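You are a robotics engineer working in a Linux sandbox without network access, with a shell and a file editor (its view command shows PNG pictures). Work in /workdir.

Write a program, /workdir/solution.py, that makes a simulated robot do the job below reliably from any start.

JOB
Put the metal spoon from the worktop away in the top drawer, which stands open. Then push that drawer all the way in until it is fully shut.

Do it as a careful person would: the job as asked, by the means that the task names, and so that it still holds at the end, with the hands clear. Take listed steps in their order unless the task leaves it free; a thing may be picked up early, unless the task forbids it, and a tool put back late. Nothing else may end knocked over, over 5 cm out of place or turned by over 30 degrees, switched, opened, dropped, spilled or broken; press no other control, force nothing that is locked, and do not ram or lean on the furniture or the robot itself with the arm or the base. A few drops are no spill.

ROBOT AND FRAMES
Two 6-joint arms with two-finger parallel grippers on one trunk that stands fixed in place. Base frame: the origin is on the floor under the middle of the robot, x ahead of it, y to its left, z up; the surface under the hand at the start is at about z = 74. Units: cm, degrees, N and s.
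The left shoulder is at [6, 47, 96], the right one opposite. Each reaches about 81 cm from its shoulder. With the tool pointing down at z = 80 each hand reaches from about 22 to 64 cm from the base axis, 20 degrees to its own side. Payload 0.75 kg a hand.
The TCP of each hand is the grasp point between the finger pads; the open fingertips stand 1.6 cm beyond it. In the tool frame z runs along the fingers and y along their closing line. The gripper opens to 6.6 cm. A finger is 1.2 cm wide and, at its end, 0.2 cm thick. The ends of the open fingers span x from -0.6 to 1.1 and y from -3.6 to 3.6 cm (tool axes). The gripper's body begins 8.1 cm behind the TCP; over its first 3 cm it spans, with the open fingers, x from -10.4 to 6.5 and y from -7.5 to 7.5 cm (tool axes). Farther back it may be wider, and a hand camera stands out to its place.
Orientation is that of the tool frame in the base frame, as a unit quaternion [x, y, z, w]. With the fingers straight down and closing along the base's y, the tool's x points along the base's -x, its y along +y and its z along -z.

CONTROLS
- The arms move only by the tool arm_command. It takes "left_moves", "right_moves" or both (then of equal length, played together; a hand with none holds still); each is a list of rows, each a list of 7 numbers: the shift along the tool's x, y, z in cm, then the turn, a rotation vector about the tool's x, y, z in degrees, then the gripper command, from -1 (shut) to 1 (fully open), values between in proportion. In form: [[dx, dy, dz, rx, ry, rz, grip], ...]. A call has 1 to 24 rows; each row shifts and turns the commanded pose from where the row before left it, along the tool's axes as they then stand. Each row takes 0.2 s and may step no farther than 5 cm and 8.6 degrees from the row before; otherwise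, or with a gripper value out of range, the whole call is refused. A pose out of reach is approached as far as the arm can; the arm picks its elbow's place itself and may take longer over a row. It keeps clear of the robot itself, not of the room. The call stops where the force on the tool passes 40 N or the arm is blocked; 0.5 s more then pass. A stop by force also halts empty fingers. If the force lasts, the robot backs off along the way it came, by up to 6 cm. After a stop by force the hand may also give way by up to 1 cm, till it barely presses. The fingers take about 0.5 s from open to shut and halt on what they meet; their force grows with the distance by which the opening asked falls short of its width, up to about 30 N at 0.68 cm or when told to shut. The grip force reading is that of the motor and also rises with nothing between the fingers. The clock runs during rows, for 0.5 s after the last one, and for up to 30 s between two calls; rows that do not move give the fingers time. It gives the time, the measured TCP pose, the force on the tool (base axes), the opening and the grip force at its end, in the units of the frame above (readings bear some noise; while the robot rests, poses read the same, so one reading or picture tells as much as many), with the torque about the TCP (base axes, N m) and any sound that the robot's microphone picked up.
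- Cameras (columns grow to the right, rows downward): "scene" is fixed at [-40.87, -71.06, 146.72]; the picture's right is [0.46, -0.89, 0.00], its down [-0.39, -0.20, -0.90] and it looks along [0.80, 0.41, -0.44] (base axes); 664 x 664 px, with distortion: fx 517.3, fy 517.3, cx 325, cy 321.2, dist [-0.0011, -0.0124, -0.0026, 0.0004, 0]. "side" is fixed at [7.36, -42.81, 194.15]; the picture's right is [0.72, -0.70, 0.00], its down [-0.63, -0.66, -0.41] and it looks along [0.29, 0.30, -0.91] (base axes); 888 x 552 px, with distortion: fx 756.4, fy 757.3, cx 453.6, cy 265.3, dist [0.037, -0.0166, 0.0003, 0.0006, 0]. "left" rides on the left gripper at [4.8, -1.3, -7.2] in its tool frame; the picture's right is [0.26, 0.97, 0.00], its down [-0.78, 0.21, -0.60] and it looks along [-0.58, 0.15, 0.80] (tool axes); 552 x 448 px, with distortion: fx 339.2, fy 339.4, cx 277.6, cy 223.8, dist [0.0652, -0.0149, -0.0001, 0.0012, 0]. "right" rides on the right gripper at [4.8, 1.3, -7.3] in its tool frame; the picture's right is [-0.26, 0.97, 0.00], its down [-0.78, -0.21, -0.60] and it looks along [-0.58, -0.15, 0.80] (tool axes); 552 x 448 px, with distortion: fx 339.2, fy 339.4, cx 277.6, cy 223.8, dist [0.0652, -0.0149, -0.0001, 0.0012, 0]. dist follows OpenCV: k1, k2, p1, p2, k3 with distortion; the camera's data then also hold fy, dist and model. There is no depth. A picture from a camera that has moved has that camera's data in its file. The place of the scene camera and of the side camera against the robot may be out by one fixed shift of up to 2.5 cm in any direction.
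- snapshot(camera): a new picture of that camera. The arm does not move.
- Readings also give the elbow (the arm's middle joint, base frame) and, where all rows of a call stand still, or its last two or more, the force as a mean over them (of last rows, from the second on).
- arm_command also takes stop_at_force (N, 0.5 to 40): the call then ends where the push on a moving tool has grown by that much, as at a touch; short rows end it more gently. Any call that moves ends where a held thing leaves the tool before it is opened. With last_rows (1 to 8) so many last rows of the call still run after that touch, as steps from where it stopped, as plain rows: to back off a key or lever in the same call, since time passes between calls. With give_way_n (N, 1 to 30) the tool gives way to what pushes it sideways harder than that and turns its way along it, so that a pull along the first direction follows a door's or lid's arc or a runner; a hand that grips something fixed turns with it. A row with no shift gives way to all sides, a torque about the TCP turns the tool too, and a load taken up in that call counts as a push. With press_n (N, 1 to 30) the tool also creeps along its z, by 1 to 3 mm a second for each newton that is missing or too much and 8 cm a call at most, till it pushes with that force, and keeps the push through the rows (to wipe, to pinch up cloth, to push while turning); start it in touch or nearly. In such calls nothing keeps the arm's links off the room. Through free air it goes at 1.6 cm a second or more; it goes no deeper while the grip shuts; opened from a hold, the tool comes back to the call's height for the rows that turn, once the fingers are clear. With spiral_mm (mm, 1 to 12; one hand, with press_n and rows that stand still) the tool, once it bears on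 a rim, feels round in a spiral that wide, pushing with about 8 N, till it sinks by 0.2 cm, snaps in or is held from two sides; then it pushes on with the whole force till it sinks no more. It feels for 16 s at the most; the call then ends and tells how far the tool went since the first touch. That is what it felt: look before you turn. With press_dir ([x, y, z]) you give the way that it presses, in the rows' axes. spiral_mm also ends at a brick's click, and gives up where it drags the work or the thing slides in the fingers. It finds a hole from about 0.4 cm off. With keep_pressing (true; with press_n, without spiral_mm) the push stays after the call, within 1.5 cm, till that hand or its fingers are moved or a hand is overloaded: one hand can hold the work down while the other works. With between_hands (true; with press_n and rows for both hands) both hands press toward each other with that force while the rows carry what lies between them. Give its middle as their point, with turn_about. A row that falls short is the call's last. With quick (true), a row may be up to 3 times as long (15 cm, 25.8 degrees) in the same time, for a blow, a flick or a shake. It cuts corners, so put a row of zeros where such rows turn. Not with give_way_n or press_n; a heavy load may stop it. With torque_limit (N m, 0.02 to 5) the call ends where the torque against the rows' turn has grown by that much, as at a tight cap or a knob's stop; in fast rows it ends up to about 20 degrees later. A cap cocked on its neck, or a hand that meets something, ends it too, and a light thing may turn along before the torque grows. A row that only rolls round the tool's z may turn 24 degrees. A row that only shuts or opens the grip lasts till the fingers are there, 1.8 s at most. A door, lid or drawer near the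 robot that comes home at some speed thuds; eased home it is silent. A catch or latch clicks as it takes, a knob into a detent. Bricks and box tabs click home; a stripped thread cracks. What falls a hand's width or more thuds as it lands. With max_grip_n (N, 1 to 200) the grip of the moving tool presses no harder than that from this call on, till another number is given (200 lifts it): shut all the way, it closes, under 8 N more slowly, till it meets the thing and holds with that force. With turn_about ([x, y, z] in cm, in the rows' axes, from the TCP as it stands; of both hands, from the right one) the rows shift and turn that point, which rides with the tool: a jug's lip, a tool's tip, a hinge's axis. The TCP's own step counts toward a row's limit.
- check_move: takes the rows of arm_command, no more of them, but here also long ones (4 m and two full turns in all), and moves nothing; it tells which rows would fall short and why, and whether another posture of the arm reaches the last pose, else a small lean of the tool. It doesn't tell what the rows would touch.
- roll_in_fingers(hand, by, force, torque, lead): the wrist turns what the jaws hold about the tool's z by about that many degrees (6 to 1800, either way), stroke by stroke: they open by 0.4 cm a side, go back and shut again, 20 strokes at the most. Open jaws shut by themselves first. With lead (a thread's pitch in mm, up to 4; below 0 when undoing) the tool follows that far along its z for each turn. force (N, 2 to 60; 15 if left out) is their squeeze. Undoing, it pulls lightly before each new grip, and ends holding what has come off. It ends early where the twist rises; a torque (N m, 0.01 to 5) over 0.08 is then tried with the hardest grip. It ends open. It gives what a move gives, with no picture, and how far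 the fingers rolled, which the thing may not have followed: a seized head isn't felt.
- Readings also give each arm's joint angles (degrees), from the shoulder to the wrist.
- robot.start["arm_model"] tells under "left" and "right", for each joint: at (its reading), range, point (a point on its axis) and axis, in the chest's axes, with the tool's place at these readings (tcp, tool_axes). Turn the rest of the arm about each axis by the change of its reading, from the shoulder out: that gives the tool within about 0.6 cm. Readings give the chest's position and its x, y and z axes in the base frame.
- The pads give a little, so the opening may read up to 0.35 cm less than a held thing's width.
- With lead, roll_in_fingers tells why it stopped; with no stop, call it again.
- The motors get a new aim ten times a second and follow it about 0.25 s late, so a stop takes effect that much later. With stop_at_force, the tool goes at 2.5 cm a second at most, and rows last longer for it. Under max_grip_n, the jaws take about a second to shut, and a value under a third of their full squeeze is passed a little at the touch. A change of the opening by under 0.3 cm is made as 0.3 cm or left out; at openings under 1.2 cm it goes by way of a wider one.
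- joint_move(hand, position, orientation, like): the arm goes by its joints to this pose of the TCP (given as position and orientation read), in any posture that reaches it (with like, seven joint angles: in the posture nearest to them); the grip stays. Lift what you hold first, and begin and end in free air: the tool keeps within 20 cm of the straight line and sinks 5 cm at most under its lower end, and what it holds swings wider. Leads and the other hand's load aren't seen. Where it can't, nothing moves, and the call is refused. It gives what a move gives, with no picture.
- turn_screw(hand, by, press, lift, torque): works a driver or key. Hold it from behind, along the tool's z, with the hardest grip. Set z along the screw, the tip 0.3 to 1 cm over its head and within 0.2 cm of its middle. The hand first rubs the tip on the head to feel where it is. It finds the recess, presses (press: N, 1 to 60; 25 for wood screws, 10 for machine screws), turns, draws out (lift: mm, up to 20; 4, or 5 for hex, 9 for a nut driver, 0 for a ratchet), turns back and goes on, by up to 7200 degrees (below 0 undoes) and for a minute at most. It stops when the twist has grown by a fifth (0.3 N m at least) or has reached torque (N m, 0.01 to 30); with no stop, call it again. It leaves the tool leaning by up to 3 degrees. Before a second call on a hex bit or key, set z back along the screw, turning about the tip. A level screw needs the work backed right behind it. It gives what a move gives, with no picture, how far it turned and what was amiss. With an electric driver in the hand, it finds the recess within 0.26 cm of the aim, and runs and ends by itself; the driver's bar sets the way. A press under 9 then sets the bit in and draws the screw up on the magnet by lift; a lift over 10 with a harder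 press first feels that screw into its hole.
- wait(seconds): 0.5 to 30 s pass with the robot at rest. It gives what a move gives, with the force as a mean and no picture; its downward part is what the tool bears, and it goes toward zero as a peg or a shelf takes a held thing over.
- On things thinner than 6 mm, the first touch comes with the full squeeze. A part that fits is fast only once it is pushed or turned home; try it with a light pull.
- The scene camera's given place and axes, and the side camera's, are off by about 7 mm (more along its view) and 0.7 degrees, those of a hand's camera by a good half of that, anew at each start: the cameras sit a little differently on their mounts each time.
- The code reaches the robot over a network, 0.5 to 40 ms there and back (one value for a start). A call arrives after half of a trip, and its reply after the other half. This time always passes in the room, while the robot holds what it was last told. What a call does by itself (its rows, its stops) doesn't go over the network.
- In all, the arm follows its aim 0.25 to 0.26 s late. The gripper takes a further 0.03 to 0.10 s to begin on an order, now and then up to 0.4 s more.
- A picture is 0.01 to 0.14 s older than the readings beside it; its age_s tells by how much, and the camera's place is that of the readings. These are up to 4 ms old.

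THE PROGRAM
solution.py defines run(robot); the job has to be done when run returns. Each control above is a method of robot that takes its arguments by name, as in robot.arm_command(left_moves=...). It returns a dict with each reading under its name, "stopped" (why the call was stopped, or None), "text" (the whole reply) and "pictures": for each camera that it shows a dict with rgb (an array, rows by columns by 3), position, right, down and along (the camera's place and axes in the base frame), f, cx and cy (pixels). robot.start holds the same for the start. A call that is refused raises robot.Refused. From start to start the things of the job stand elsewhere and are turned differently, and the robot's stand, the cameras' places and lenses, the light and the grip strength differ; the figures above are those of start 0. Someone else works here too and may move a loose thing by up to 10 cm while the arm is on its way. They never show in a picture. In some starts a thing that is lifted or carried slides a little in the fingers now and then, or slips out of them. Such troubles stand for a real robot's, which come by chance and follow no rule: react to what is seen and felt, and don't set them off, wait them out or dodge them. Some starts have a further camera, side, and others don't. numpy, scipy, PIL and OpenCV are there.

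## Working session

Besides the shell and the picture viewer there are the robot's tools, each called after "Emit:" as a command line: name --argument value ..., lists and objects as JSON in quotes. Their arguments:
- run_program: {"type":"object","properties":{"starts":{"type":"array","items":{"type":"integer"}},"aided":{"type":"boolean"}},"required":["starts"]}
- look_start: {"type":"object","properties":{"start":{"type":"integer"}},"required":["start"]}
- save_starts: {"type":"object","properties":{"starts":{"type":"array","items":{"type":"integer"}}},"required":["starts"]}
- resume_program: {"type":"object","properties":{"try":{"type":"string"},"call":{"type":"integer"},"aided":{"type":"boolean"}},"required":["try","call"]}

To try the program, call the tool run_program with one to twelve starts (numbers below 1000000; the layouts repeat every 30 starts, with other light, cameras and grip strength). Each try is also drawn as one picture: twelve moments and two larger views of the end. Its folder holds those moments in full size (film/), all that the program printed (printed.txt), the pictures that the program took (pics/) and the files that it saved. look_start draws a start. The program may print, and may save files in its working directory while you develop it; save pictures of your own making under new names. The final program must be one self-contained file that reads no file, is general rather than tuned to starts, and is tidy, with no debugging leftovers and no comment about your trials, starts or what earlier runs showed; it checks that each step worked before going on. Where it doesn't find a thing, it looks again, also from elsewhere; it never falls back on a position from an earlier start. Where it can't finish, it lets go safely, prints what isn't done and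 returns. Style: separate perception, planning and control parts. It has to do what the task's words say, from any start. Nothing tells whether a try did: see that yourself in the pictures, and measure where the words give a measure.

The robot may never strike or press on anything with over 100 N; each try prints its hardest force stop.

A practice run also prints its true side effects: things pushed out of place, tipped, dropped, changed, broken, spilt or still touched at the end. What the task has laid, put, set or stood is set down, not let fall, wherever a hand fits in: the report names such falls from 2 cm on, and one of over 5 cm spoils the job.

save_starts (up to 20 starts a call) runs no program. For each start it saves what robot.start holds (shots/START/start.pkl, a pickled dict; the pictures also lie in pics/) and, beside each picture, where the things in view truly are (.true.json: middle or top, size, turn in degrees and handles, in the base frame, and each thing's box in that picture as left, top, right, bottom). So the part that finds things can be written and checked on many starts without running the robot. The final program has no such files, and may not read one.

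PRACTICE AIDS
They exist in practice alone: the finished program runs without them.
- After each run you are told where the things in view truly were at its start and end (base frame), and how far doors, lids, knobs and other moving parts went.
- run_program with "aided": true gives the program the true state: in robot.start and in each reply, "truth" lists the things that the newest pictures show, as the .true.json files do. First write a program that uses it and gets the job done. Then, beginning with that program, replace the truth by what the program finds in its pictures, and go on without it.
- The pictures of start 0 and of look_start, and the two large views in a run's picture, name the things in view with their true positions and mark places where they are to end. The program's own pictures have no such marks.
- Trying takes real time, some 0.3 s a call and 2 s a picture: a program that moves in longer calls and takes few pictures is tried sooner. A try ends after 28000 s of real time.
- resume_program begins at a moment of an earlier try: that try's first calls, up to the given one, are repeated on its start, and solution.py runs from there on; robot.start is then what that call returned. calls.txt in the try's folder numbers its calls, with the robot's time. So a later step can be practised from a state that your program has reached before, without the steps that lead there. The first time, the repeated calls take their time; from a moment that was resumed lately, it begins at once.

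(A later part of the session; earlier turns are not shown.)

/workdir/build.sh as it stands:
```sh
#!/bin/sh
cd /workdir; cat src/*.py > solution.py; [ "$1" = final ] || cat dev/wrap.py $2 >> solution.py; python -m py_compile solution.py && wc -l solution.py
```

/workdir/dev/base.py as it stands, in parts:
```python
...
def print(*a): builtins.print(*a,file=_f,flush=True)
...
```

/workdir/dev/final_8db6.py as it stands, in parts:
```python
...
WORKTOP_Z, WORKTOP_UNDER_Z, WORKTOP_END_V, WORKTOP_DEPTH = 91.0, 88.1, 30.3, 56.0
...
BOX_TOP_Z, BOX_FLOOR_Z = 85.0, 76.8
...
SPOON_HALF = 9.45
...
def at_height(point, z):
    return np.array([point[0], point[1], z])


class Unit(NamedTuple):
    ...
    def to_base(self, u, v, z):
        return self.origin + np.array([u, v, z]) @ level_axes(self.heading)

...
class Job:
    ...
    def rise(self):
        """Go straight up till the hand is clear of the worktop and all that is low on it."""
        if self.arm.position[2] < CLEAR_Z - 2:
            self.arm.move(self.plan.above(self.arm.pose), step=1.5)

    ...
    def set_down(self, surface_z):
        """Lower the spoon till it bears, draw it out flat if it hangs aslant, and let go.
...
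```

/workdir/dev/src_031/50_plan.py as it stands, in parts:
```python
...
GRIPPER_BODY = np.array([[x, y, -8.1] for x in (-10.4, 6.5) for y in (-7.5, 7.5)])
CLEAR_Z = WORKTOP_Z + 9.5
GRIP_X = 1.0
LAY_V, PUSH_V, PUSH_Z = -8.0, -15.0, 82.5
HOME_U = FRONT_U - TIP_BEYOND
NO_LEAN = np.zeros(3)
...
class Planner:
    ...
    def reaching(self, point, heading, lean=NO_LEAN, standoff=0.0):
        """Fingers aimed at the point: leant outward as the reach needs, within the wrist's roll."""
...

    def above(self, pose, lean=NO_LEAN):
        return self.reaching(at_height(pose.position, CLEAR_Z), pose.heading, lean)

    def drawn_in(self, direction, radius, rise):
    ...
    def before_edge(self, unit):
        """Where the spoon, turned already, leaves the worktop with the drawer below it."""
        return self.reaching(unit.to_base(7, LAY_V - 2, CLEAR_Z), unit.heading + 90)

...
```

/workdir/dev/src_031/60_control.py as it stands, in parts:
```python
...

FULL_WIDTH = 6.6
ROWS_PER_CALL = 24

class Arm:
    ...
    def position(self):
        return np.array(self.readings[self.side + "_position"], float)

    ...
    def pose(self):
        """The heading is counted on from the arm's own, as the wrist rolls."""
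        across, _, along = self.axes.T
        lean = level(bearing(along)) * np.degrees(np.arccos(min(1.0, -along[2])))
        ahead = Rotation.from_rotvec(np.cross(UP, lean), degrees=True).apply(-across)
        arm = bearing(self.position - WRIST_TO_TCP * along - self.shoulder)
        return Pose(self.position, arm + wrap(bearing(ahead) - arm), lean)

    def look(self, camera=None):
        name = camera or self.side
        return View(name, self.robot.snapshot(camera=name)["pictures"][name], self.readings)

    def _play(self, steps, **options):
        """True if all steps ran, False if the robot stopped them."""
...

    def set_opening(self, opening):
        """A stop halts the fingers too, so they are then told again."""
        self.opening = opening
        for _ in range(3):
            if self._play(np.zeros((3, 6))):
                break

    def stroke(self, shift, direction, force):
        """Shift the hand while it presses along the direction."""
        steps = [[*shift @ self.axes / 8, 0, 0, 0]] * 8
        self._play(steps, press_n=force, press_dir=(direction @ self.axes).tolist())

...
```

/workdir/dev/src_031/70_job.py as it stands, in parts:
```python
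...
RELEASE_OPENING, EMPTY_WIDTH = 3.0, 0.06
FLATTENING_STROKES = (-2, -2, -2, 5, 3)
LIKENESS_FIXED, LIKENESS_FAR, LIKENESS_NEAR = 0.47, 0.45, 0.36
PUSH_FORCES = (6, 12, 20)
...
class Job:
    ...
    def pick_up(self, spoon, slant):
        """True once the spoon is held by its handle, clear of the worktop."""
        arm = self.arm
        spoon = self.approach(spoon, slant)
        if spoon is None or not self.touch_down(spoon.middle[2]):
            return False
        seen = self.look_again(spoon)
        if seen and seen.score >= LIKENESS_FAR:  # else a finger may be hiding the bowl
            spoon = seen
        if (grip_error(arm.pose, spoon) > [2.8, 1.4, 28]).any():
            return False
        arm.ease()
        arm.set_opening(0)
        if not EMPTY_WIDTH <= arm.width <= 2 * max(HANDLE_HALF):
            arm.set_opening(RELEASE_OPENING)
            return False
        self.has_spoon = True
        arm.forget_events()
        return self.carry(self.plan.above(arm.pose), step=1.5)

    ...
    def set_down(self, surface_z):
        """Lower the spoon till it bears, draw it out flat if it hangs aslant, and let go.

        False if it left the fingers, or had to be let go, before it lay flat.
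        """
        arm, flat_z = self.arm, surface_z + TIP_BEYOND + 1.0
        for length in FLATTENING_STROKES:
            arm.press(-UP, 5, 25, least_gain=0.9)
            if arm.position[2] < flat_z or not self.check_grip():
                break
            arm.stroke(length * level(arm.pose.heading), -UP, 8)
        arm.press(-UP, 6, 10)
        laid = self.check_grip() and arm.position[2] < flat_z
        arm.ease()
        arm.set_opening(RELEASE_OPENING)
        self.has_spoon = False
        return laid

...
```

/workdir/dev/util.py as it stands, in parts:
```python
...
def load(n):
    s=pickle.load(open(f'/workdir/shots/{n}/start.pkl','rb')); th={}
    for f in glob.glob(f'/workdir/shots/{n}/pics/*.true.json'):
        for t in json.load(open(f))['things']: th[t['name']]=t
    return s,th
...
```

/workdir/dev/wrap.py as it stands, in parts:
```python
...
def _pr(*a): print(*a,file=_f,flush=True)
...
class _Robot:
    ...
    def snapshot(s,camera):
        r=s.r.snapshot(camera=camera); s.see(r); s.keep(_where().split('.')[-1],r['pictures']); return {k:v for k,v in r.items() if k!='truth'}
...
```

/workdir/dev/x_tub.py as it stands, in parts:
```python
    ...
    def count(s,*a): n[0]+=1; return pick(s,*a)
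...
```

```bash
cd /workdir && python - <<'E'
import re
def sub(f,a,b):
    s=open(f).read(); assert s.count(a)==1,(f,a,s.count(a)); open(f,'w').write(s.replace(a,b))
sub('src/50_plan.py',"CLEAR_Z = WORKTOP_Z + 9.5\n","CLEAR_Z = WORKTOP_Z + 9.5\nCARRY_Z = WORKTOP_Z + SPOON_HALF + 5  # room for a spoon that has swung down in the fingers\n")
sub('src/50_plan.py','''    def above(self, pose, lean=NO_LEAN):
        return self.reaching(at_height(pose.position, CLEAR_Z), pose.heading, lean)
''','''    def above(self, pose, lean=NO_LEAN, z=CLEAR_Z):
        return self.reaching(at_height(pose.position, z), pose.heading, lean)
''')
sub('src/50_plan.py',"unit.to_base(7, LAY_V - 2, CLEAR_Z)","unit.to_base(7, LAY_V - 2, CARRY_Z)")
sub('src/60_control.py',"FULL_WIDTH = 6.6\n","FULL_WIDTH, FULL_SQUEEZE = 6.6, 200\n")
sub('src/60_control.py','''    def set_opening(self, opening):''','''    def set_opening(self, opening, squeeze=FULL_SQUEEZE):''')
sub('src/60_control.py',"if self._play(np.zeros((3, 6))):","if self._play(np.zeros((3, 6)), max_grip_n=squeeze):")
sub('src/70_job.py',"FLATTENING_STROKES = (-2, -2, -2, 5, 3)\n","FLATTENING_STROKES, FLATTENING_SQUEEZE = (-2, -2, -2, 5, 3), 6\n")
sub('src/70_job.py',"return self.carry(self.plan.above(arm.pose), step=1.5)","return self.carry(self.plan.above(arm.pose, z=CARRY_Z), step=1.5)")
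sub('src/70_job.py','''        """Lower the spoon till it bears, draw it out flat if it hangs aslant, and let go.

        False if''','''        """Lower the spoon till it bears and let go. If aslant, it is drawn flat in a light grip.

        False if''')
sub('src/70_job.py','''                break
            arm.stroke(length''','''                break
            arm.set_opening(0, FLATTENING_SQUEEZE)
            arm.stroke(length''')
E
cat > dev/x_hang.py <<'E'


# ---- dev: make the spoon hang aslant before it is carried, several times a run
_lay=Job.lay_in_drawer
_rng=np.random.default_rng(int(_time.time()*1000)%100000)
def _pitch(job,angle):
    """Turn the hand against a spoon that lies on the surface, in a light grip."""
    arm=job.arm; z=arm.position[2]
    arm.set_opening(0,3)
    n=int(abs(angle)/5)+1
    arm._play([[0,0,0,0,angle/n,0]]*n,press_n=4,press_dir=[0,0,1])
    arm.set_opening(0)
_carry=Job.carry
_state={'n':0}
def carry(self,*goals,step):
    arm=self.arm
    if _sys._getframe(1).f_code.co_name=='pick_up' and _state['n']==0:
        _state['n']+=1
        mode=MODES[int(_rng.integers(len(MODES)))]
        _pr('MODE',mode); print('MODE',mode)
        if mode=='swing':
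            ok=_carry(self,*goals,step=step)
            arm.set_opening(0,1)
            for k in range(3):
                arm._play([[0,0,-2,0,0,0],[0,0,2,0,0,0]]*2)
                self.arm.look()
                if _T.get('spoon',{}).get('tilt',0)>60: break
            arm.set_opening(0); self.arm.look()
            return ok
        _pitch(self,mode)
        ok=_carry(self,*goals,step=step); self.arm.look()
        return ok
    return _carry(self,*goals,step=step)
Job.carry=carry
MODES=['swing','swing',35,-35]
Job.shut_drawer=lambda s:None
E
./build.sh "" dev/x_hang.py
```

```text
1054 solution.py
```

Emit:
run_program --starts '[9018,9001,9002,9003,9004,9005]' --aided true

```text
start 9018: the program ran to its end; ended at 85 s after 53 calls; force stops 0; side effects: none; picture: runs/037_start9018/film.png
truly, at the start (base frame, cm): spoon middle [54.2, -43.9, 91.9], turned -102.0 degrees; top sink unit drawer inside top [61.9, -11.8, 76.8], turned -135.0 degrees; top sink unit drawer middle [57.2, -7.1, 78.7], slid to 32.0 (shut 0.0, open 47.5); tub of dish soap paste middle [73.5, -45.2, 92.7], turned -135.0 degrees
truly, at the end (base frame, cm): spoon middle [45.6, -12.1, 77.6], turned 32.0 degrees; top sink unit drawer inside top [61.6, -11.5, 76.8], turned -135.0 degrees; top sink unit drawer middle [56.9, -6.8, 78.7], slid to 32.41 (shut 0.0, open 47.5)
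truly, parts that move: top sink unit drawer slides from 0 (shut) to 475 (open) mm: 320 at the start, 320 to 324.1 on the way, 324.1 at the end; second sink unit drawer slides from 0 (shut) to 475 (open) mm: 0 at the start, 0 to 0 on the way, 0 at the end
MODE 35
The spoon lies in the top drawer, and the drawer is shut.

start 9001: the program ran to its end; ended at 72 s after 46 calls; force stops 0; side effects: none; picture: runs/037_start9001/film.png
truly, at the start (base frame, cm): spoon middle [48.6, -36.1, 91.9], turned -168.0 degrees; top sink unit drawer inside top [61.9, -11.8, 76.8], turned -135.0 degrees; top sink unit drawer middle [57.2, -7.1, 78.7], slid to 32.0 (shut 0.0, open 47.5)
truly, at the end (base frame, cm): spoon middle [46.6, -9.8, 77.6], turned 44.0 degrees; top sink unit drawer inside top [61.9, -11.8, 76.8], turned -135.0 degrees; top sink unit drawer middle [57.2, -7.1, 78.7], slid to 32.0 (shut 0.0, open 47.5); oven glove middle [82.2, -21.2, 92.4], turned -130.0 degrees
truly, parts that move: top sink unit drawer slides from 0 (shut) to 475 (open) mm: 320 at the start, 320 to 320 on the way, 320 at the end; second sink unit drawer slides from 0 (shut) to 475 (open) mm: 0 at the start, 0 to 0 on the way, 0 at the end
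MODE swing
The spoon lies in the top drawer, and the drawer is shut.

start 9002: the program ran to its end; ended at 72 s after 50 calls; force stops 0; side effects: none; picture: runs/037_start9002/film.png
truly, at the start (base frame, cm): spoon middle [41.0, -49.2, 91.9], turned 123.0 degrees; top sink unit drawer inside top [58.4, -15.3, 76.8], turned -135.0 degrees; top sink unit drawer middle [53.7, -10.6, 78.7], slid to 32.0 (shut 0.0, open 47.5); tub of dish soap paste middle [64.3, -48.7, 92.7], turned -135.0 degrees
truly, at the end (base frame, cm): spoon middle [42.0, -13.5, 77.6], turned 44.0 degrees; top sink unit drawer inside top [58.4, -15.3, 76.8], turned -135.0 degrees; top sink unit drawer middle [53.7, -10.7, 78.7], slid to 31.97 (shut 0.0, open 47.5); tub of dish soap paste middle [64.3, -48.7, 92.7], turned -135.0 degrees; oven glove middle [78.7, -24.8, 92.4], turned -130.0 degrees
truly, parts that move: top sink unit drawer slides from 0 (shut) to 475 (open) mm: 320 at the start, 319.7 to 320 on the way, 319.7 at the end; second sink unit drawer slides from 0 (shut) to 475 (open) mm: 0 at the start, 0 to 0 on the way, 0 at the end
MODE swing
The spoon lies in the top drawer, and the drawer is shut.

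start 9003: the program ran to its end; ended at 86 s after 52 calls; force stops 0; side effects: none; picture: runs/037_start9003/film.png
truly, at the start (base frame, cm): spoon middle [52.2, -36.3, 91.9], turned -133.0 degrees; top sink unit drawer inside top [58.4, -15.3, 76.8], turned -135.0 degrees; top sink unit drawer middle [53.7, -10.6, 78.7], slid to 32.0 (shut 0.0, open 47.5); tub of dish soap paste middle [64.6, -49.0, 92.7], turned -135.0 degrees; oven glove middle [78.7, -24.8, 92.4], turned -130.0 degrees
truly, at the end (base frame, cm): spoon middle [42.8, -13.1, 77.6], turned 51.0 degrees; top sink unit drawer inside top [58.4, -15.3, 76.8], turned -135.0 degrees; top sink unit drawer middle [53.7, -10.6, 78.7], slid to 32.0 (shut 0.0, open 47.5); tub of dish soap paste middle [64.6, -49.0, 92.7], turned -135.0 degrees; oven glove middle [78.7, -24.8, 92.4], turned -130.0 degrees
truly, parts that move: top sink unit drawer slides from 0 (shut) to 475 (open) mm: 320 at the start, 320 to 320 on the way, 320 at the end; second sink unit drawer slides from 0 (shut) to 475 (open) mm: 0 at the start, 0 to 0 on the way, 0 at the end
MODE 35
The spoon lies in the top drawer, and the drawer is shut.

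start 9004: the program ran to its end; ended at 65 s after 42 calls; force stops 0; side effects: none; picture: runs/037_start9004/film.png
truly, at the start (base frame, cm): spoon middle [42.7, -46.5, 91.9], turned 10.0 degrees; top sink unit drawer inside top [58.4, -15.3, 76.8], turned -135.0 degrees; top sink unit drawer middle [53.7, -10.6, 78.7], slid to 32.0 (shut 0.0, open 47.5)
truly, at the end (base frame, cm): spoon middle [41.4, -14.5, 77.6], turned 45.0 degrees; top sink unit drawer inside top [58.4, -15.3, 76.8], turned -135.0 degrees; top sink unit drawer middle [53.7, -10.7, 78.7], slid to 31.98 (shut 0.0, open 47.5); tub of dish soap paste middle [62.7, -47.2, 92.7], turned -135.0 degrees
truly, parts that move: top sink unit drawer slides from 0 (shut) to 475 (open) mm: 320 at the start, 319.8 to 320 on the way, 319.8 at the end
MODE 35
The spoon lies in the top drawer, and the drawer is shut.

start 9005: the program ran to its end; ended at 64 s after 48 calls; force stops 0; side effects: none; picture: runs/037_start9005/film.png
truly, at the start (base frame, cm): spoon middle [48.7, -48.6, 91.9], turned 6.0 degrees; top sink unit drawer inside top [58.4, -15.3, 76.8], turned -135.0 degrees; top sink unit drawer middle [53.7, -10.6, 78.7], slid to 32.0 (shut 0.0, open 47.5)
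truly, at the end (base frame, cm): spoon middle [42.7, -12.4, 77.6], turned 42.0 degrees; top sink unit drawer inside top [58.6, -15.5, 76.8], turned -135.0 degrees; top sink unit drawer middle [53.9, -10.9, 78.7], slid to 31.71 (shut 0.0, open 47.5)
truly, parts that move: top sink unit drawer slides from 0 (shut) to 475 (open) mm: 320 at the start, 317.1 to 320 on the way, 317.1 at the end; second sink unit drawer slides from 0 (shut) to 475 (open) mm: 0 at the start, 0 to 0 on the way, 0 at the end
MODE swing
The spoon lies in the top drawer, and the drawer is shut.
```

```bash
cd /workdir && cat > dev/short.py <<'E'
import glob,re,sys
for f in sorted(glob.glob(f'/workdir/runs/{sys.argv[1]}_*/trace.txt')):
    out=[];on=False
    for l in open(f):
        if l.startswith('MODE'): on=True; out.append(l.strip()); continue
        if 'pick_up.set_opening' in l and len(sys.argv)>2: on=True
        m=re.search(r'^(\S*)\s+t=\S+ p=\[.*?, .*?, (.*?)\] .*w=(\S+) .*sp=\[.*?, .*?, (.*?)\],(\S+?),(\d+)',l)
        if on and m:
            n=m[1].split('.')[-1][:5]
            out.append(f'{n}:z{float(m[2]):.1f}/w{float(m[3]):.2f}/T{m[5]}'+('/STOP' if 'STOP' in l else '')+('/thud' if 'thud' in l else ''))
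            if 'rise' in m[1]: on=False; out.append('|')
    print(f.split('/')[3],' '.join(out),'\n')
E
python dev/short.py 037
```

```text
037_start9001 MODE swing move:z104.0/w0.27/T-156.0 set_o:z104.2/w0.36/T-156.0 carry:z104.5/w0.36/T-156.0 carry:z104.5/w0.36/T-156.0 carry:z104.6/w0.36/T-156.0 set_o:z104.5/w0.27/T-156.0 move:z105.6/w0.27/T-12.0 move:z100.0/w0.27/T45.0 move:z87.2/w0.27/T44.0 press:z85.2/w0.27/T44.0 press:z82.8/w0.27/T44.0 press:z80.3/w0.27/T44.0 press:z78.6/w0.27/T44.0 press:z78.6/w0.27/T44.0 press:z78.6/w0.27/T44.0 ease:z78.6/w0.27/T44.0 set_o:z78.6/w2.97/T44.0 move:z97.5/w2.97/T44.0 | 

037_start9002 MODE swing move:z104.1/w0.31/T122.0 set_o:z104.5/w0.37/T122.0 carry:z104.8/w0.37/T122.0 carry:z104.9/w0.37/T122.0 carry:z104.8/w0.37/T122.0 set_o:z104.7/w0.31/T122.0 move:z99.9/w0.31/T44.0 move:z87.6/w0.31/T44.0 press:z85.2/w0.31/T44.0 press:z82.7/w0.31/T44.0 press:z80.3/w0.31/T44.0 press:z78.3/w0.31/T44.0 press:z78.2/w0.31/T44.0 press:z78.2/w0.31/T44.0 ease:z78.3/w0.31/T44.0 set_o:z78.3/w2.97/T44.0 move:z98.0/w2.99/T44.0 | 

037_start9003 MODE 35 set_o:z92.6/w0.37/T-123.0 carry:z92.3/w0.59/T-123.0 set_o:z92.3/w0.51/T-123.0 move:z105.2/w0.48/T-121.0 move:z105.4/w0.48/T33.0 move:z99.3/w0.48/T52.0 move:z87.8/w0.48/T50.0 press:z85.3/w0.48/T50.0 press:z83.1/w0.48/T50.0 press:z80.6/w0.48/T51.0 press:z78.8/w0.48/T51.0 press:z78.8/w0.48/T51.0 press:z78.8/w0.48/T51.0 ease:z78.8/w0.48/T51.0 set_o:z78.7/w2.97/T51.0 move:z98.5/w2.97/T51.0 | 

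037_start9004 MODE 35 set_o:z92.6/w0.32/T11.0 carry:z92.4/w0.39/T11.0 set_o:z92.4/w0.30/T11.0 move:z103.8/w0.30/T11.0 move:z100.1/w0.30/T47.0 move:z87.8/w0.30/T46.0 press:z85.4/w0.30/T45.0 press:z83.1/w0.30/T45.0 press:z82.2/w0.28/T45.0 set_o:z82.1/w0.32/T45.0 set_d:z78.5/w0.30/T45.0 press:z78.2/w0.30/T45.0 press:z78.2/w0.30/T45.0 ease:z78.2/w0.30/T45.0 set_o:z78.2/w2.99/T45.0 move:z98.1/w2.99/T45.0 | 

037_start9005 MODE swing move:z103.6/w0.40/T7.0 set_o:z103.7/w0.46/T9.0 carry:z104.4/w0.46/T9.0 carry:z104.3/w0.46/T9.0 carry:z104.3/w0.46/T9.0 set_o:z104.1/w0.40/T8.0 move:z100.4/w0.40/T43.0 move:z87.4/w0.40/T43.0 press:z85.0/w0.40/T43.0 press:z82.5/w0.40/T42.0 press:z80.0/w0.40/T42.0 press:z78.8/w0.40/T42.0 press:z78.2/w0.40/T42.0 press:z78.2/w0.40/T42.0 ease:z78.2/w0.40/T42.0 set_o:z78.2/w2.94/T42.0 move:z98.2/w2.97/T42.0 | 

037_start9018 MODE 35 set_o:z92.9/w0.39/T-104.0 carry:z92.9/w0.34/T-101.0 set_o:z92.9/w0.23/T-101.0 move:z102.7/w0.21/T-112.0 move:z107.1/w0.21/T49.0 move:z100.7/w0.00/T38.0 move:z87.4/w0.00/T37.0 press:z85.4/w0.00/T37.0 press:z83.0/w0.00/T37.0 press:z81.2/w0.00/T36.0 press:z80.7/w0.00/T36.0 set_o:z80.6/w0.00/T36.0 set_d:z78.6/w0.00/T36.0 press:z78.6/w0.00/T36.0 press:z78.6/w0.00/T36.0 ease:z78.6/w0.00/T36.0 set_o:z78.7/w2.94/T33.0 move:z97.9/w2.99/T32.0 | 
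```

```bash
cd /workdir && sed -i 's/T{m\[5\]}/T{m[6]}/' dev/short.py && python dev/short.py 037 | cut -c1-420 && python - <<'E'
import glob,re
for f in sorted(glob.glob('/workdir/runs/*/trace.txt')):
    L=open(f).read().split('\n')
    for i,l in enumerate(L):
        if 'set_down.press' in l and 'set_down' not in L[i-1]:
            m=re.search(r't=(\S+) p=(\[.*?\]).* w=(\S+) .*sp=(\[.*?\]),(\S+?),(\d+)',L[i-1])
            if m and 35<int(m[6])<160:
                calls=[c.split() for c in open(f.replace('trace','calls'))]
                k=min((c for c in calls if c[3]=='arm_command'),key=lambda c:abs(float(c[1])-float(m[1])))
                n=sum('set_down ' in x for x in L[i:i+30])
                print(f.split('/')[3],'call',k[0],'z',eval(m[2])[2],'w',m[3],'tilt',m[6],'strokes',n)
E
```

```text
037_start9001 MODE swing move:z104.0/w0.27/T11 set_o:z104.2/w0.36/T10 carry:z104.5/w0.36/T10 carry:z104.5/w0.36/T10 carry:z104.6/w0.36/T9 set_o:z104.5/w0.27/T9 move:z105.6/w0.27/T25 move:z100.0/w0.27/T14 move:z87.2/w0.27/T9 press:z85.2/w0.27/T9 press:z82.8/w0.27/T9 press:z80.3/w0.27/T9 press:z78.6/w0.27/T7 press:z78.6/w0.27/T7 press:z78.6/w0.27/T7 ease:z78.6/w0.27/T7 set_o:z78.6/w2.97/T0 move:z97.5/w2.97/T0 | 

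037_start9002 MODE swing move:z104.1/w0.31/T8 set_o:z104.5/w0.37/T8 carry:z104.8/w0.37/T8 carry:z104.9/w0.37/T8 carry:z104.8/w0.37/T8 set_o:z104.7/w0.31/T8 move:z99.9/w0.31/T8 move:z87.6/w0.31/T9 press:z85.2/w0.31/T9 press:z82.7/w0.31/T9 press:z80.3/w0.31/T9 press:z78.3/w0.31/T7 press:z78.2/w0.31/T7 press:z78.2/w0.31/T7 ease:z78.3/w0.31/T7 set_o:z78.3/w2.97/T0 move:z98.0/w2.99/T0 | 

037_start9003 MODE 35 set_o:z92.6/w0.37/T5 carry:z92.3/w0.59/T7 set_o:z92.3/w0.51/T7 move:z105.2/w0.48/T33 move:z105.4/w0.48/T43 move:z99.3/w0.48/T32 move:z87.8/w0.48/T33 press:z85.3/w0.48/T33 press:z83.1/w0.48/T24 press:z80.6/w0.48/T10 press:z78.8/w0.48/T3 press:z78.8/w0.48/T3 press:z78.8/w0.48/T3 ease:z78.8/w0.48/T3 set_o:z78.7/w2.97/T4 move:z98.5/w2.97/T4 | 

037_start9004 MODE 35 set_o:z92.6/w0.32/T1 carry:z92.4/w0.39/T9 set_o:z92.4/w0.30/T9 move:z103.8/w0.30/T28 move:z100.1/w0.30/T31 move:z87.8/w0.30/T31 press:z85.4/w0.30/T31 press:z83.1/w0.30/T30 press:z82.2/w0.28/T25 set_o:z82.1/w0.32/T25 set_d:z78.5/w0.30/T4 press:z78.2/w0.30/T4 press:z78.2/w0.30/T4 ease:z78.2/w0.30/T4 set_o:z78.2/w2.99/T4 move:z98.1/w2.99/T4 | 

037_start9005 MODE swing move:z103.6/w0.40/T9 set_o:z103.7/w0.46/T19 carry:z104.4/w0.46/T18 carry:z104.3/w0.46/T18 carry:z104.3/w0.46/T18 set_o:z104.1/w0.40/T18 move:z100.4/w0.40/T16 move:z87.4/w0.40/T16 press:z85.0/w0.40/T16 press:z82.5/w0.40/T16 press:z80.0/w0.40/T16 press:z78.8/w0.40/T10 press:z78.2/w0.40/T9 press:z78.2/w0.40/T9 ease:z78.2/w0.40/T9 set_o:z78.2/w2.94/T14 move:z98.2/w2.97/T14 | 

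037_start9018 MODE 35 set_o:z92.9/w0.39/T9 carry:z92.9/w0.34/T27 set_o:z92.9/w0.23/T28 move:z102.7/w0.21/T31 move:z107.1/w0.21/T65 move:z100.7/w0.00/T75 move:z87.4/w0.00/T75 press:z85.4/w0.00/T75 press:z83.0/w0.00/T77 press:z81.2/w0.00/T84 press:z80.7/w0.00/T84 set_o:z80.6/w0.00/T84 set_d:z78.6/w0.00/T89 press:z78.6/w0.00/T89 press:z78.6/w0.00/T89 ease:z78.6/w0.00/T89 set_o:z78.7/w2.94/T14 move:z97.9/w2.99/T14 | 

008_start62 call 25 z 83.3 w 0.34 tilt 46 strokes 0
008_start69 call 41 z 83.46 w 0.34 tilt 48 strokes 0
009_start76 call 35 z 84.48 w 0.55 tilt 69 strokes 1
010_start99 call 62 z 87.31 w 0.42 tilt 50 strokes 1
011_start101 call 49 z 89.52 w 0.34 tilt 37 strokes 1
011_start96 call 48 z 89.36 w 0.37 tilt 71 strokes 5
012_start1227 call 26 z 89.43 w 0.36 tilt 67 strokes 4
014_start3031 call 73 z 100.69 w 0.12 tilt 89 strokes 0
014_start3033 call 115 z 88.39 w 0.0 tilt 90 strokes 0
014_start3034 call 107 z 88.84 w 0.37 tilt 64 strokes 2
014_start3049 call 89 z 100.61 w 0.03 tilt 107 strokes 3
014_start3050 call 120 z 100.76 w 0.52 tilt 152 strokes 0
014_start3054 call 82 z 101.22 w 0.15 tilt 84 strokes 0
015_start3039 call 102 z 87.12 w 0.4 tilt 61 strokes 2
015_start3075 call 61 z 100.55 w 0.0 tilt 59 strokes 0
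015_start3075 call 111 z 100.6 w 0.1 tilt 93 strokes 0
015_start3077 call 32 z 100.42 w 0.39 tilt 88 strokes 5
015_start3078 call 141 z 87.78 w 0.0 tilt 89 strokes 0
015_start3084 call 24 z 102.34 w 0.31 tilt 39 strokes 0
015_start3088 call 151 z 87.83 w 0.08 tilt 86 strokes 0
015_start3089 call 113 z 88.99 w 0.13 tilt 87 strokes 0
025_start12 call 230 z 88.51 w 0.35 tilt 71 strokes 5
025_start14 call 75 z 95.53 w 0.27 tilt 36 strokes 0
025_start14 call 162 z 88.75 w 0.08 tilt 80 strokes 0
025_start2 call 31 z 95.84 w 0.29 tilt 36 strokes 0
025_start4 call 54 z 95.89 w 0.0 tilt 105 strokes 0
026_start2 call 159 z 89.3 w 0.36 tilt 55 strokes 2
027_start6031 call 53 z 101.05 w 0.53 tilt 48 strokes 0
027_start6038 call 99 z 101.61 w 0.14 tilt 83 strokes 1
027_start6049 call 91 z 101.36 w 0.33 tilt 38 strokes 0
027_start6058 call 53 z 101.05 w 0.32 tilt 39 strokes 0
028_start17 call 377 z 87.27 w 0.34 tilt 41 strokes 1
032_start9018 call 27 z 87.65 w 0.36 tilt 52 strokes 2
037_start9018 call 40 z 87.42 w 0.0 tilt 75 strokes 1
```

```bash
cd /workdir && cat > dev/x_setdown.py <<'E'


# ---- dev: from a resumed moment, only set the spoon down
def run(robot):
    old=_pk.load(open('/workdir/shots/18/start.pkl','rb'))
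    robot.start={**old,**robot.start}
    r=_Robot(robot); job=Job(r); job.arm.opening=0; job.has_spoon=True
    r.snapshot('right'); _pr('MODE',_T.get('spoon',{}).get('tilt'))
    print('laid',job.set_down(BOX_FLOOR_Z)); r.snapshot('right')
    job.rise(); r.snapshot('right')
    _pk.dump(_log,open('log.pkl','wb'))
E
./build.sh "" dev/x_setdown.py
```

```text
1029 solution.py
```

Emit:
resume_program --try "030_start9018" --call 27 --aided true

```text
start 9018: the program ran to its end; ended at 67 s after 15 calls; force stops 0; side effects: none; picture: runs/038_start9018/film.png
truly, at the start (base frame, cm): spoon middle [54.2, -43.9, 91.9], turned -102.0 degrees; top sink unit drawer inside top [61.9, -11.8, 76.8], turned -135.0 degrees; top sink unit drawer middle [57.2, -7.1, 78.7], slid to 32.0 (shut 0.0, open 47.5); tub of dish soap paste middle [73.5, -45.2, 92.7], turned -135.0 degrees
truly, at the end (base frame, cm): spoon middle [43.6, -12.6, 77.7], turned 43.0 degrees; top sink unit drawer inside top [61.7, -11.5, 76.8], turned -135.0 degrees; top sink unit drawer middle [57.0, -6.9, 78.7], slid to 32.32 (shut 0.0, open 47.5); oven glove middle [82.2, -21.2, 92.4], turned -130.0 degrees; tub of dish soap paste middle [73.5, -45.2, 92.7], turned -135.0 degrees
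truly, parts that move: top sink unit drawer slides from 0 (shut) to 475 (open) mm: 320 at the start, 320 to 323.2 on the way, 323.2 at the end; second sink unit drawer slides from 0 (shut) to 475 (open) mm: 0 at the start, 0 to 0 on the way, 0 at the end
laid True
```

Emit:
resume_program --try "011_start96" --call 48 --aided true

```text
start 96: the program ran to its end; ended at 102 s after 15 calls; force stops 0; side effects: spoon was dropped, not set down; spoon was let fall 20 cm into its place; picture: runs/039_start96/film.png
truly, at the start (base frame, cm): spoon middle [49.6, -40.4, 91.9], turned -100.0 degrees; top sink unit drawer inside top [58.4, -15.3, 76.8], turned -135.0 degrees; top sink unit drawer middle [53.7, -10.6, 78.7], slid to 32.0 (shut 0.0, open 47.5); tub of dish soap paste middle [62.6, -56.1, 92.7], turned -135.0 degrees
truly, at the end (base frame, cm): spoon middle [41.8, -14.4, 77.7], turned 45.0 degrees; top sink unit drawer inside top [58.3, -15.2, 76.8], turned -135.0 degrees; top sink unit drawer middle [53.6, -10.6, 78.7], slid to 32.13 (shut 0.0, open 47.5); oven glove middle [78.7, -24.8, 92.4], turned -130.0 degrees
truly, parts that move: top sink unit drawer slides from 0 (shut) to 475 (open) mm: 320 at the start, 319.8 to 321.3 on the way, 321.3 at the end; second sink unit drawer slides from 0 (shut) to 475 (open) mm: 0 at the start, 0 to 0 on the way, 0 at the end
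laid True
```

Emit:
resume_program --try "012_start1227" --call 26 --aided true

```text
start 1227: the program ran to its end; ended at 64 s after 15 calls; force stops 0; side effects: none; picture: runs/040_start1227/film.png
truly, at the start (base frame, cm): spoon middle [51.1, -44.2, 91.9], turned -103.0 degrees; top sink unit drawer inside top [58.4, -15.3, 76.8], turned -135.0 degrees; top sink unit drawer middle [53.7, -10.6, 78.7], slid to 32.0 (shut 0.0, open 47.5)
truly, at the end (base frame, cm): spoon middle [41.3, -14.3, 77.6], turned 41.0 degrees; top sink unit drawer inside top [58.6, -15.6, 76.8], turned -135.0 degrees; top sink unit drawer middle [53.9, -10.9, 78.7], slid to 31.64 (shut 0.0, open 47.5); oven glove middle [78.7, -24.8, 92.4], turned -130.0 degrees
truly, parts that move: top sink unit drawer slides from 0 (shut) to 475 (open) mm: 320 at the start, 316.4 to 320 on the way, 316.4 at the end; second sink unit drawer slides from 0 (shut) to 475 (open) mm: 0 at the start, 0 to 0 on the way, 0 at the end
laid True
```

Emit:
resume_program --try "025_start12" --call 230 --aided true

```text
start 12: the program ran to its end; ended at 384 s after 15 calls; force stops 0; side effects: soap tub was pushed out of place; picture: runs/041_start12/film.png
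truly, at the start (base frame, cm): spoon middle [40.5, -45.9, 91.9], turned -60.0 degrees; top sink unit drawer inside top [58.4, -15.3, 76.8], turned -135.0 degrees; top sink unit drawer middle [53.7, -10.6, 78.7], slid to 32.0 (shut 0.0, open 47.5); tub of dish soap paste middle [65.0, -49.4, 92.7], turned -135.0 degrees
truly, at the end (base frame, cm): spoon middle [41.8, -15.2, 77.7], turned 44.0 degrees; top sink unit drawer inside top [58.5, -15.5, 76.8], turned -135.0 degrees; top sink unit drawer middle [53.8, -10.8, 78.7], slid to 31.79 (shut 0.0, open 47.5); oven glove middle [78.9, -24.6, 92.4], turned -130.0 degrees; tub of dish soap paste middle [62.3, -53.6, 92.7], turned -97.0 degrees
truly, parts that move: top sink unit drawer slides from 0 (shut) to 475 (open) mm: 320 at the start, 317.9 to 320 on the way, 317.9 at the end; second sink unit drawer slides from 0 (shut) to 475 (open) mm: 0 at the start, 0 to 0 on the way, 0 at the end
laid True
```

Emit:
resume_program --try "015_start3039" --call 102 --aided true

```text
start 3039: the program ran to its end; ended at 204 s after 15 calls; force stops 0; side effects: none; picture: runs/042_start3039/film.png
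truly, at the start (base frame, cm): spoon middle [58.1, -33.5, 91.9], turned 96.0 degrees; top sink unit drawer inside top [61.9, -11.8, 76.8], turned -135.0 degrees; top sink unit drawer middle [57.2, -7.1, 78.7], slid to 32.0 (shut 0.0, open 47.5); tap spout middle [47.9, -93.5, 118.2], turned to 0.0 degrees (shut 0.0, open 60.0)
truly, at the end (base frame, cm): spoon middle [45.4, -11.4, 77.6], turned 26.0 degrees; top sink unit drawer inside top [61.8, -11.7, 76.8], turned -135.0 degrees; top sink unit drawer middle [57.1, -7.0, 78.7], slid to 32.12 (shut 0.0, open 47.5); oven glove middle [82.2, -21.2, 92.4], turned -130.0 degrees
truly, parts that move: top sink unit drawer slides from 0 (shut) to 475 (open) mm: 320 at the start, 320 to 321.2 on the way, 321.2 at the end; tap spout turns from 0 (shut) to 60 (open) degrees: 0 at the start, 0 to 0 on the way, 0 at the end; second sink unit drawer slides from 0 (shut) to 475 (open) mm: 0 at the start, 0 to 0 on the way, 0 at the end
laid True
```

Emit:
resume_program --try "014_start3034" --call 107 --aided true

```text
start 3034: the program ran to its end; ended at 201 s after 15 calls; force stops 0; side effects: none; picture: runs/043_start3034/film.png
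truly, at the start (base frame, cm): spoon middle [42.7, -46.5, 91.9], turned 10.0 degrees; top sink unit drawer inside top [58.4, -15.3, 76.8], turned -135.0 degrees; top sink unit drawer middle [53.7, -10.6, 78.7], slid to 32.0 (shut 0.0, open 47.5); tub of dish soap paste middle [62.7, -47.2, 92.7], turned -135.0 degrees; oven glove middle [78.7, -24.8, 92.4], turned -130.0 degrees
truly, at the end (base frame, cm): spoon middle [41.7, -13.5, 77.6], turned 46.0 degrees; top sink unit drawer inside top [58.4, -15.3, 76.8], turned -135.0 degrees; top sink unit drawer middle [53.7, -10.7, 78.7], slid to 31.97 (shut 0.0, open 47.5); oven glove middle [78.7, -24.8, 92.4], turned -130.0 degrees; tub of dish soap paste middle [63.6, -47.1, 92.7], turned -135.0 degrees
truly, parts that move: top sink unit drawer slides from 0 (shut) to 475 (open) mm: 320 at the start, 319.7 to 320 on the way, 319.7 at the end; second sink unit drawer slides from 0 (shut) to 475 (open) mm: 0 at the start, 0 to 0 on the way, 0 at the end
laid True
```

```bash
cd /workdir && for k in 038 039 040 041 042 043; do python dev/short.py $k; done
```

```text
038_start9018 MODE 79 press:z86.5/w0.52/T79 press:z86.4/w0.52/T79 set_o:z86.4/w0.57/T79 set_d:z82.1/w0.39/T34 press:z81.7/w0.39/T30 set_o:z81.7/w0.39/T30 set_d:z78.6/w0.36/T8 press:z78.6/w0.36/T8 press:z78.6/w0.36/T8 ease:z78.6/w0.36/T8 set_o:z78.6/w2.91/T17 move:z98.2/w2.96/T17 | 

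039_start96 MODE 71 press:z86.9/w0.37/T71 press:z85.2/w0.37/T70 press:z85.2/w0.37/T70 set_o:z85.2/w0.42/T69 set_d:z82.0/w0.35/T33 press:z80.7/w0.34/T23 press:z78.4/w0.32/T8 press:z78.4/w0.34/T8 press:z78.4/w0.34/T8 ease:z78.4/w0.34/T8 set_o:z78.5/w3.02/T17 move:z98.2/w3.02/T17 | 

040_start1227 MODE 67 press:z86.8/w0.36/T68 press:z84.8/w0.36/T67 press:z84.7/w0.36/T67 set_o:z84.7/w0.42/T67 set_d:z81.2/w0.34/T29 press:z80.1/w0.34/T22 press:z78.2/w0.34/T13 press:z78.2/w0.34/T13 press:z78.2/w0.34/T13 ease:z78.2/w0.34/T13 set_o:z78.3/w2.99/T14 move:z98.3/w3.04/T14 | 

041_start12 MODE 71 press:z86.0/w0.34/T71 press:z85.2/w0.34/T71 set_o:z85.2/w0.40/T70 set_d:z81.2/w0.34/T29 press:z80.3/w0.34/T23 set_o:z80.3/w0.33/T22 set_d:z78.3/w0.31/T8 press:z78.3/w0.31/T8 press:z78.3/w0.31/T8 ease:z78.3/w0.31/T8 set_o:z78.3/w2.99/T17 move:z98.0/w3.02/T17 | 

042_start3039 MODE 61 press:z85.1/w0.40/T60 press:z84.9/w0.40/T59 set_o:z84.6/w0.44/T56 set_d:z80.1/w0.00/T91 press:z79.8/w0.00/T93 set_o:z79.7/w0.00/T93 set_d:z78.3/w0.00/T90 press:z78.3/w0.00/T89 press:z78.3/w0.00/T89 ease:z78.3/w0.00/T89 set_o:z78.4/w3.00/T14 move:z97.9/w3.00/T14 | 

043_start3034 MODE 64 press:z86.4/w0.37/T64 press:z84.8/w0.37/T63 press:z84.8/w0.37/T62 set_o:z84.3/w0.41/T56 set_d:z80.8/w0.37/T24 press:z79.5/w0.37/T15 press:z78.2/w0.37/T9 press:z78.2/w0.37/T9 press:z78.2/w0.37/T9 ease:z78.2/w0.37/T9 set_o:z78.3/w3.06/T0 move:z98.1/w3.06/T0 | 
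```

```bash
cd /workdir && echo "--- 011_start96"; tail -25 runs/011_start96/solution.py | cut -c1-200; cut -c1-200 runs/011_start96/trace.txt | sed -n 14,52p; sed -n 48p runs/011_start96/calls.txt; echo "--- 025_start12"; sed -n 230p runs/025_start12/calls.txt; grep -o 't=[0-9.]* \|tub=.*' runs/025_start12/trace.txt | paste - - | awk '{k=$2$3$4; if(k!=p)print; p=k}' | head -20; head -3 runs/041_start12/trace.txt | cut -c1-220
```

```text
--- 011_start96
    globals()[name]=h
_traced('find_spoon',lambda r,a:r and f'{r.middle} {wrap(r.heading):.0f} score={r.score:.2f}')
_traced('find_unit',lambda r,a:f'{r.unit.origin} {r.unit.heading:.1f} {r.unit.opening} support={r.support:.0f} ratio={r.rival/r.support:.2f}')
_run=run
def run(robot):
    try: _run(_Robot(robot))
    finally: _pk.dump(_log,open('log.pkl','wb'))

# ---- dev experiment: no side camera, one forced drop
_init=_Robot.__init__; _cmd=_Robot.arm_command
def _i(s,r):
    _init(s,r); s.start['pictures']={k:v for k,v in s.start['pictures'].items() if k!='side'}
    rng=np.random.default_rng(int(s.start['pictures']['scene']['rgb'].sum())); s.at=rng.uniform(0,1); s.done=False; s.way=None
def _c(s,**kw):
    if not s.done and 'lay_in_drawer.carry' in _where():
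        p=np.array(s.last['right_position']); rows=kw['right_moves']
        f=_sys._getframe(2); n=len(f.f_locals['path'])-1
        if s.way is None: s.way=max(1,int(n*(0.7+0.5*s.at)))
        if s.way<=len(rows):
            s.done=True; k=s.way
            _pr('FORCED DROP')
            _cmd(s,right_moves=rows[:k]); l=_cmd(s,right_moves=[[0]*6+[-0.4]]*2+[[0]*6+[-1]]*3); l['stopped']='forced'; return l
        s.way-=len(rows)
    return _cmd(s,**kw)
_Robot.__init__=_i; _Robot.arm_command=_c
approach.travel.move         t=26.0 p=[56.15, -38.19, 110.31] h=-100 ln=12 F=[-21.  -4. -11.] w=6.59 q7=110 dr=32.0 sp=[54.5, -45.7, 91.9],-100.0,17 
    [9] find_spoon [ 54.94 -45.23  91.  ] -100 score=0.74
pick_up.approach.move        t=28.6 p=[55.79, -41.86, 101.48] h=-100 ln=1 F=[4. 0. 6.] w=6.59 q7=106 dr=32.0 sp=[54.5, -45.7, 91.9],-100.0,17 
    [10] find_spoon [ 54.86 -45.89  91.  ] -100 score=0.71
pick_up.approach.move        t=31.0 p=[54.7, -46.84, 94.57] h=-100 ln=2 F=[22.  1.  1.] w=4.3 q7=100 dr=32.0 sp=[54.5, -45.7, 91.9],-100.0,17 
    [11] find_spoon [ 54.7  -46.37  91.  ] -99 score=0.69
pick_up.press                t=33.9 p=[54.7, -46.9, 92.92] h=-100 ln=1 F=[13.  2.  3.] w=4.3 q7=100 dr=32.0 sp=[54.5, -45.7, 91.9],-100.0,17 
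pick_up.press                t=36.0 p=[54.76, -46.91, 92.65] h=-100 ln=1 F=[10.  0.  9.] w=4.22 q7=100 dr=32.0 sp=[54.5, -45.7, 91.9],-100.0,17 
pick_up.press                t=38.1 p=[54.76, -46.92, 92.65] h=-100 ln=1 F=[10.  1. 11.] w=4.22 q7=100 dr=32.0 sp=[54.5, -45.7, 91.9],-100.0,17 
    [12] find_spoon [ 54.7  -46.27  91.  ] -99 score=0.64
pick_up.ease                 t=39.7 p=[54.73, -46.91, 92.66] h=-100 ln=1 F=[-2.  1.  1.] w=4.26 q7=100 dr=32.0 sp=[54.5, -45.7, 91.9],-100.0,17 
pick_up.set_opening          t=41.0 p=[54.74, -46.93, 92.67] h=-100 ln=1 F=[2. 1. 2.] w=0.34 q7=100 dr=32.0 sp=[54.9, -45.7, 91.9],-101.0,6 
pick_up.carry.move           t=42.8 p=[54.72, -46.97, 98.72] h=-100 ln=2 F=[-1.  1. -8.] w=0.34 q7=100 dr=32.0 sp=[54.8, -45.8, 97.9],-101.0,8 
lay_in_drawer.carry.move     t=48.1 p=[54.22, -25.51, 100.71] h=45 ln=4 F=[23. 10.  6.] w=0.34 q7=-20 dr=32.0 sp=[53.5, -26.5, 99.9],44.0,8 
FORCED DROP
lay_in_drawer.carry.move     t=50.2 p=[44.84, -14.06, 99.41] h=45 ln=3 F=[-4. -4. -8.] w=0.34 q7=-4 dr=32.0 sp=[44.1, -15.1, 98.7],44.0,8 
lay_in_drawer.carry.move     t=52.2 p=[44.8, -14.0, 99.79] h=45 ln=2 F=[-4. -5. -6.] w=0.0 q7=-4 dr=32.0 sp=[43.9, -15.1, 77.6],47.0,0  heard: thud
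look_at.travel.move          t=53.7 p=[35.61, -21.38, 103.73] h=41 ln=1 F=[12. 11.  6.] w=6.59 q7=0 dr=32.0 sp=[43.9, -15.1, 77.6],47.0,0 
    [13] find_spoon [ 43.8  -14.87  76.8 ] 47 score=0.63
approach.travel.move         t=55.7 p=[39.0, -20.18, 96.22] h=47 ln=1 F=[1. 2. 6.] w=6.59 q7=-8 dr=32.0 sp=[43.9, -15.1, 77.6],47.0,0 
    [14] find_spoon [ 43.87 -14.92  76.8 ] 46 score=0.65
pick_up.approach.move        t=58.3 p=[41.51, -17.48, 86.33] h=47 ln=1 F=[-12. -11.   2.] w=6.59 q7=-7 dr=32.0 sp=[43.9, -15.1, 77.6],47.0,0 
    [15] find_spoon [ 43.77 -14.94  76.8 ] 45 score=0.62
pick_up.approach.move        t=60.4 p=[44.69, -14.29, 82.26] h=44 ln=0 F=[-14. -12.   1.] w=4.3 q7=-4 dr=32.0 sp=[43.9, -15.1, 77.6],47.0,0 
    [16] find_spoon [ 44.06 -14.55  76.8 ] 45 score=0.52
pick_up.press                t=63.1 p=[44.94, -13.93, 80.18] h=45 ln=1 F=[3. 1. 5.] w=4.3 q7=-4 dr=32.0 sp=[43.9, -15.1, 77.6],47.0,0 
pick_up.press                t=65.2 p=[44.96, -13.93, 78.41] h=45 ln=1 F=[ 1.  1. 16.] w=4.29 q7=-4 dr=32.0 sp=[43.9, -15.1, 77.6],47.0,0 
pick_up.press                t=67.3 p=[44.95, -13.93, 78.42] h=45 ln=1 F=[-0.  0. 10.] w=4.29 q7=-4 dr=32.0 sp=[43.9, -15.1, 77.6],47.0,0 
    [17] find_spoon [ 44.36 -14.22  76.8 ] 49 score=0.55
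pick_up.ease                 t=69.0 p=[44.95, -13.94, 78.42] h=45 ln=1 F=[6. 5. 7.] w=4.29 q7=-4 dr=32.0 sp=[43.9, -15.1, 77.6],47.0,0 
pick_up.set_opening          t=70.3 p=[44.89, -13.89, 78.39] h=45 ln=1 F=[-2. -1.  5.] w=0.3 q7=-4 dr=31.98 sp=[43.9, -15.1, 77.6],46.0,1 
pick_up.carry.move           t=73.8 p=[44.9, -13.9, 98.22] h=45 ln=2 F=[-3. -2. -8.] w=0.37 q7=-4 dr=31.98 sp=[44.6, -14.5, 98.6],52.0,76 
lay_in_drawer.carry.move     t=74.8 p=[43.49, -12.47, 99.77] h=45 ln=0 F=[20. 17.  5.] w=0.37 q7=-2 dr=31.98 sp=[43.2, -13.1, 100.1],50.0,73 
lay_in_drawer.carry.move     t=77.1 p=[43.52, -12.16, 89.36] h=45 ln=2 F=[2. 2. 5.] w=0.37 q7=-2 dr=31.98 sp=[43.2, -12.8, 89.6],49.0,71 
lay_in_drawer.set_down.press t=79.2 p=[43.57, -12.12, 86.9] h=45 ln=2 F=[2. 2. 5.] w=0.37 q7=-2 dr=31.98 sp=[43.2, -12.7, 87.2],49.0,71 
lay_in_drawer.set_down.press t=81.3 p=[43.67, -11.98, 85.26] h=45 ln=3 F=[ 4.  3. 13.] w=0.37 q7=-2 dr=31.98 sp=[43.3, -12.6, 85.5],49.0,70 
lay_in_drawer.set_down.press t=83.5 p=[43.66, -11.98, 85.24] h=45 ln=3 F=[3. 2. 9.] w=0.37 q7=-2 dr=31.98 sp=[43.3, -12.6, 85.5],49.0,70 
lay_in_drawer.set_down       t=85.6 p=[42.64, -12.92, 84.95] h=45 ln=4 F=[14. 13. 11.] w=0.38 q7=-2 dr=31.98 sp=[42.2, -13.6, 85.1],47.0,65 
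lay_in_drawer.set_down.press t=87.7 p=[42.56, -13.01, 84.93] h=45 ln=4 F=[11. 10. 11.] w=0.38 q7=-2 dr=31.98 sp=[42.2, -13.7, 85.1],48.0,65 
48 77.1 s arm_command
--- 025_start12
230 360.3 s arm_command
t=2.6 	tub=[65.0, -49.4, 92.7] 
t=2026 	t=11.3 
tub=[65.0, -49.4, 92.7] 	t=13.8 
tub=[65.0, -49.4, 92.7] 	t=16.0 
tub=[65.0, -49.4, 92.7] 	t=18.0 
tub=[65.0, -49.4, 92.7] 	t=20.1 
tub=[65.0, -49.4, 92.7] 	t=22.2 
tub=[65.0, -49.4, 92.7] 	t=24.4 
tub=[65.0, -49.4, 92.7] 	t=26.5 
tub=[65.0, -49.4, 92.7] 	t=27.9 
tub=[65.0, -49.4, 92.7] 	t=29.3 
tub=[65.0, -49.4, 92.7] 	t=31.0 
tub=[65.0, -49.4, 92.7] 	t=33.4 
tub=[65.0, -49.4, 92.7] 	t=34.7 
tub=[65.0, -49.4, 92.7] 	t=35.6 
tub=[65.0, -49.4, 92.7] 	t=37.8 
tub=[65.0, -49.4, 92.7] 	t=39.9 
tub=[65.0, -49.4, 92.7] 	t=42.0 
tub=[65.0, -49.4, 92.7] 	t=42.8 
tub=[65.0, -49.4, 92.7] 	t=44.5 
MODE 71
set_down.press               t=362.5 p=[44.27, -11.56, 85.96] h=45 ln=1 F=[-0.  0.  4.] w=0.34 q7=-2 dr=32.0 sp=[44.0, -12.4, 86.3],53.0,71 tub=None 
set_down.press               t=364.6 p=[44.41, -11.47, 85.17] h=45 ln=1 F=[ 5.  4. 11.] w=0.34 q7=-2 dr=32.0 sp=[44.2, -12.3, 85.5],53.0,71 tub=None 
```

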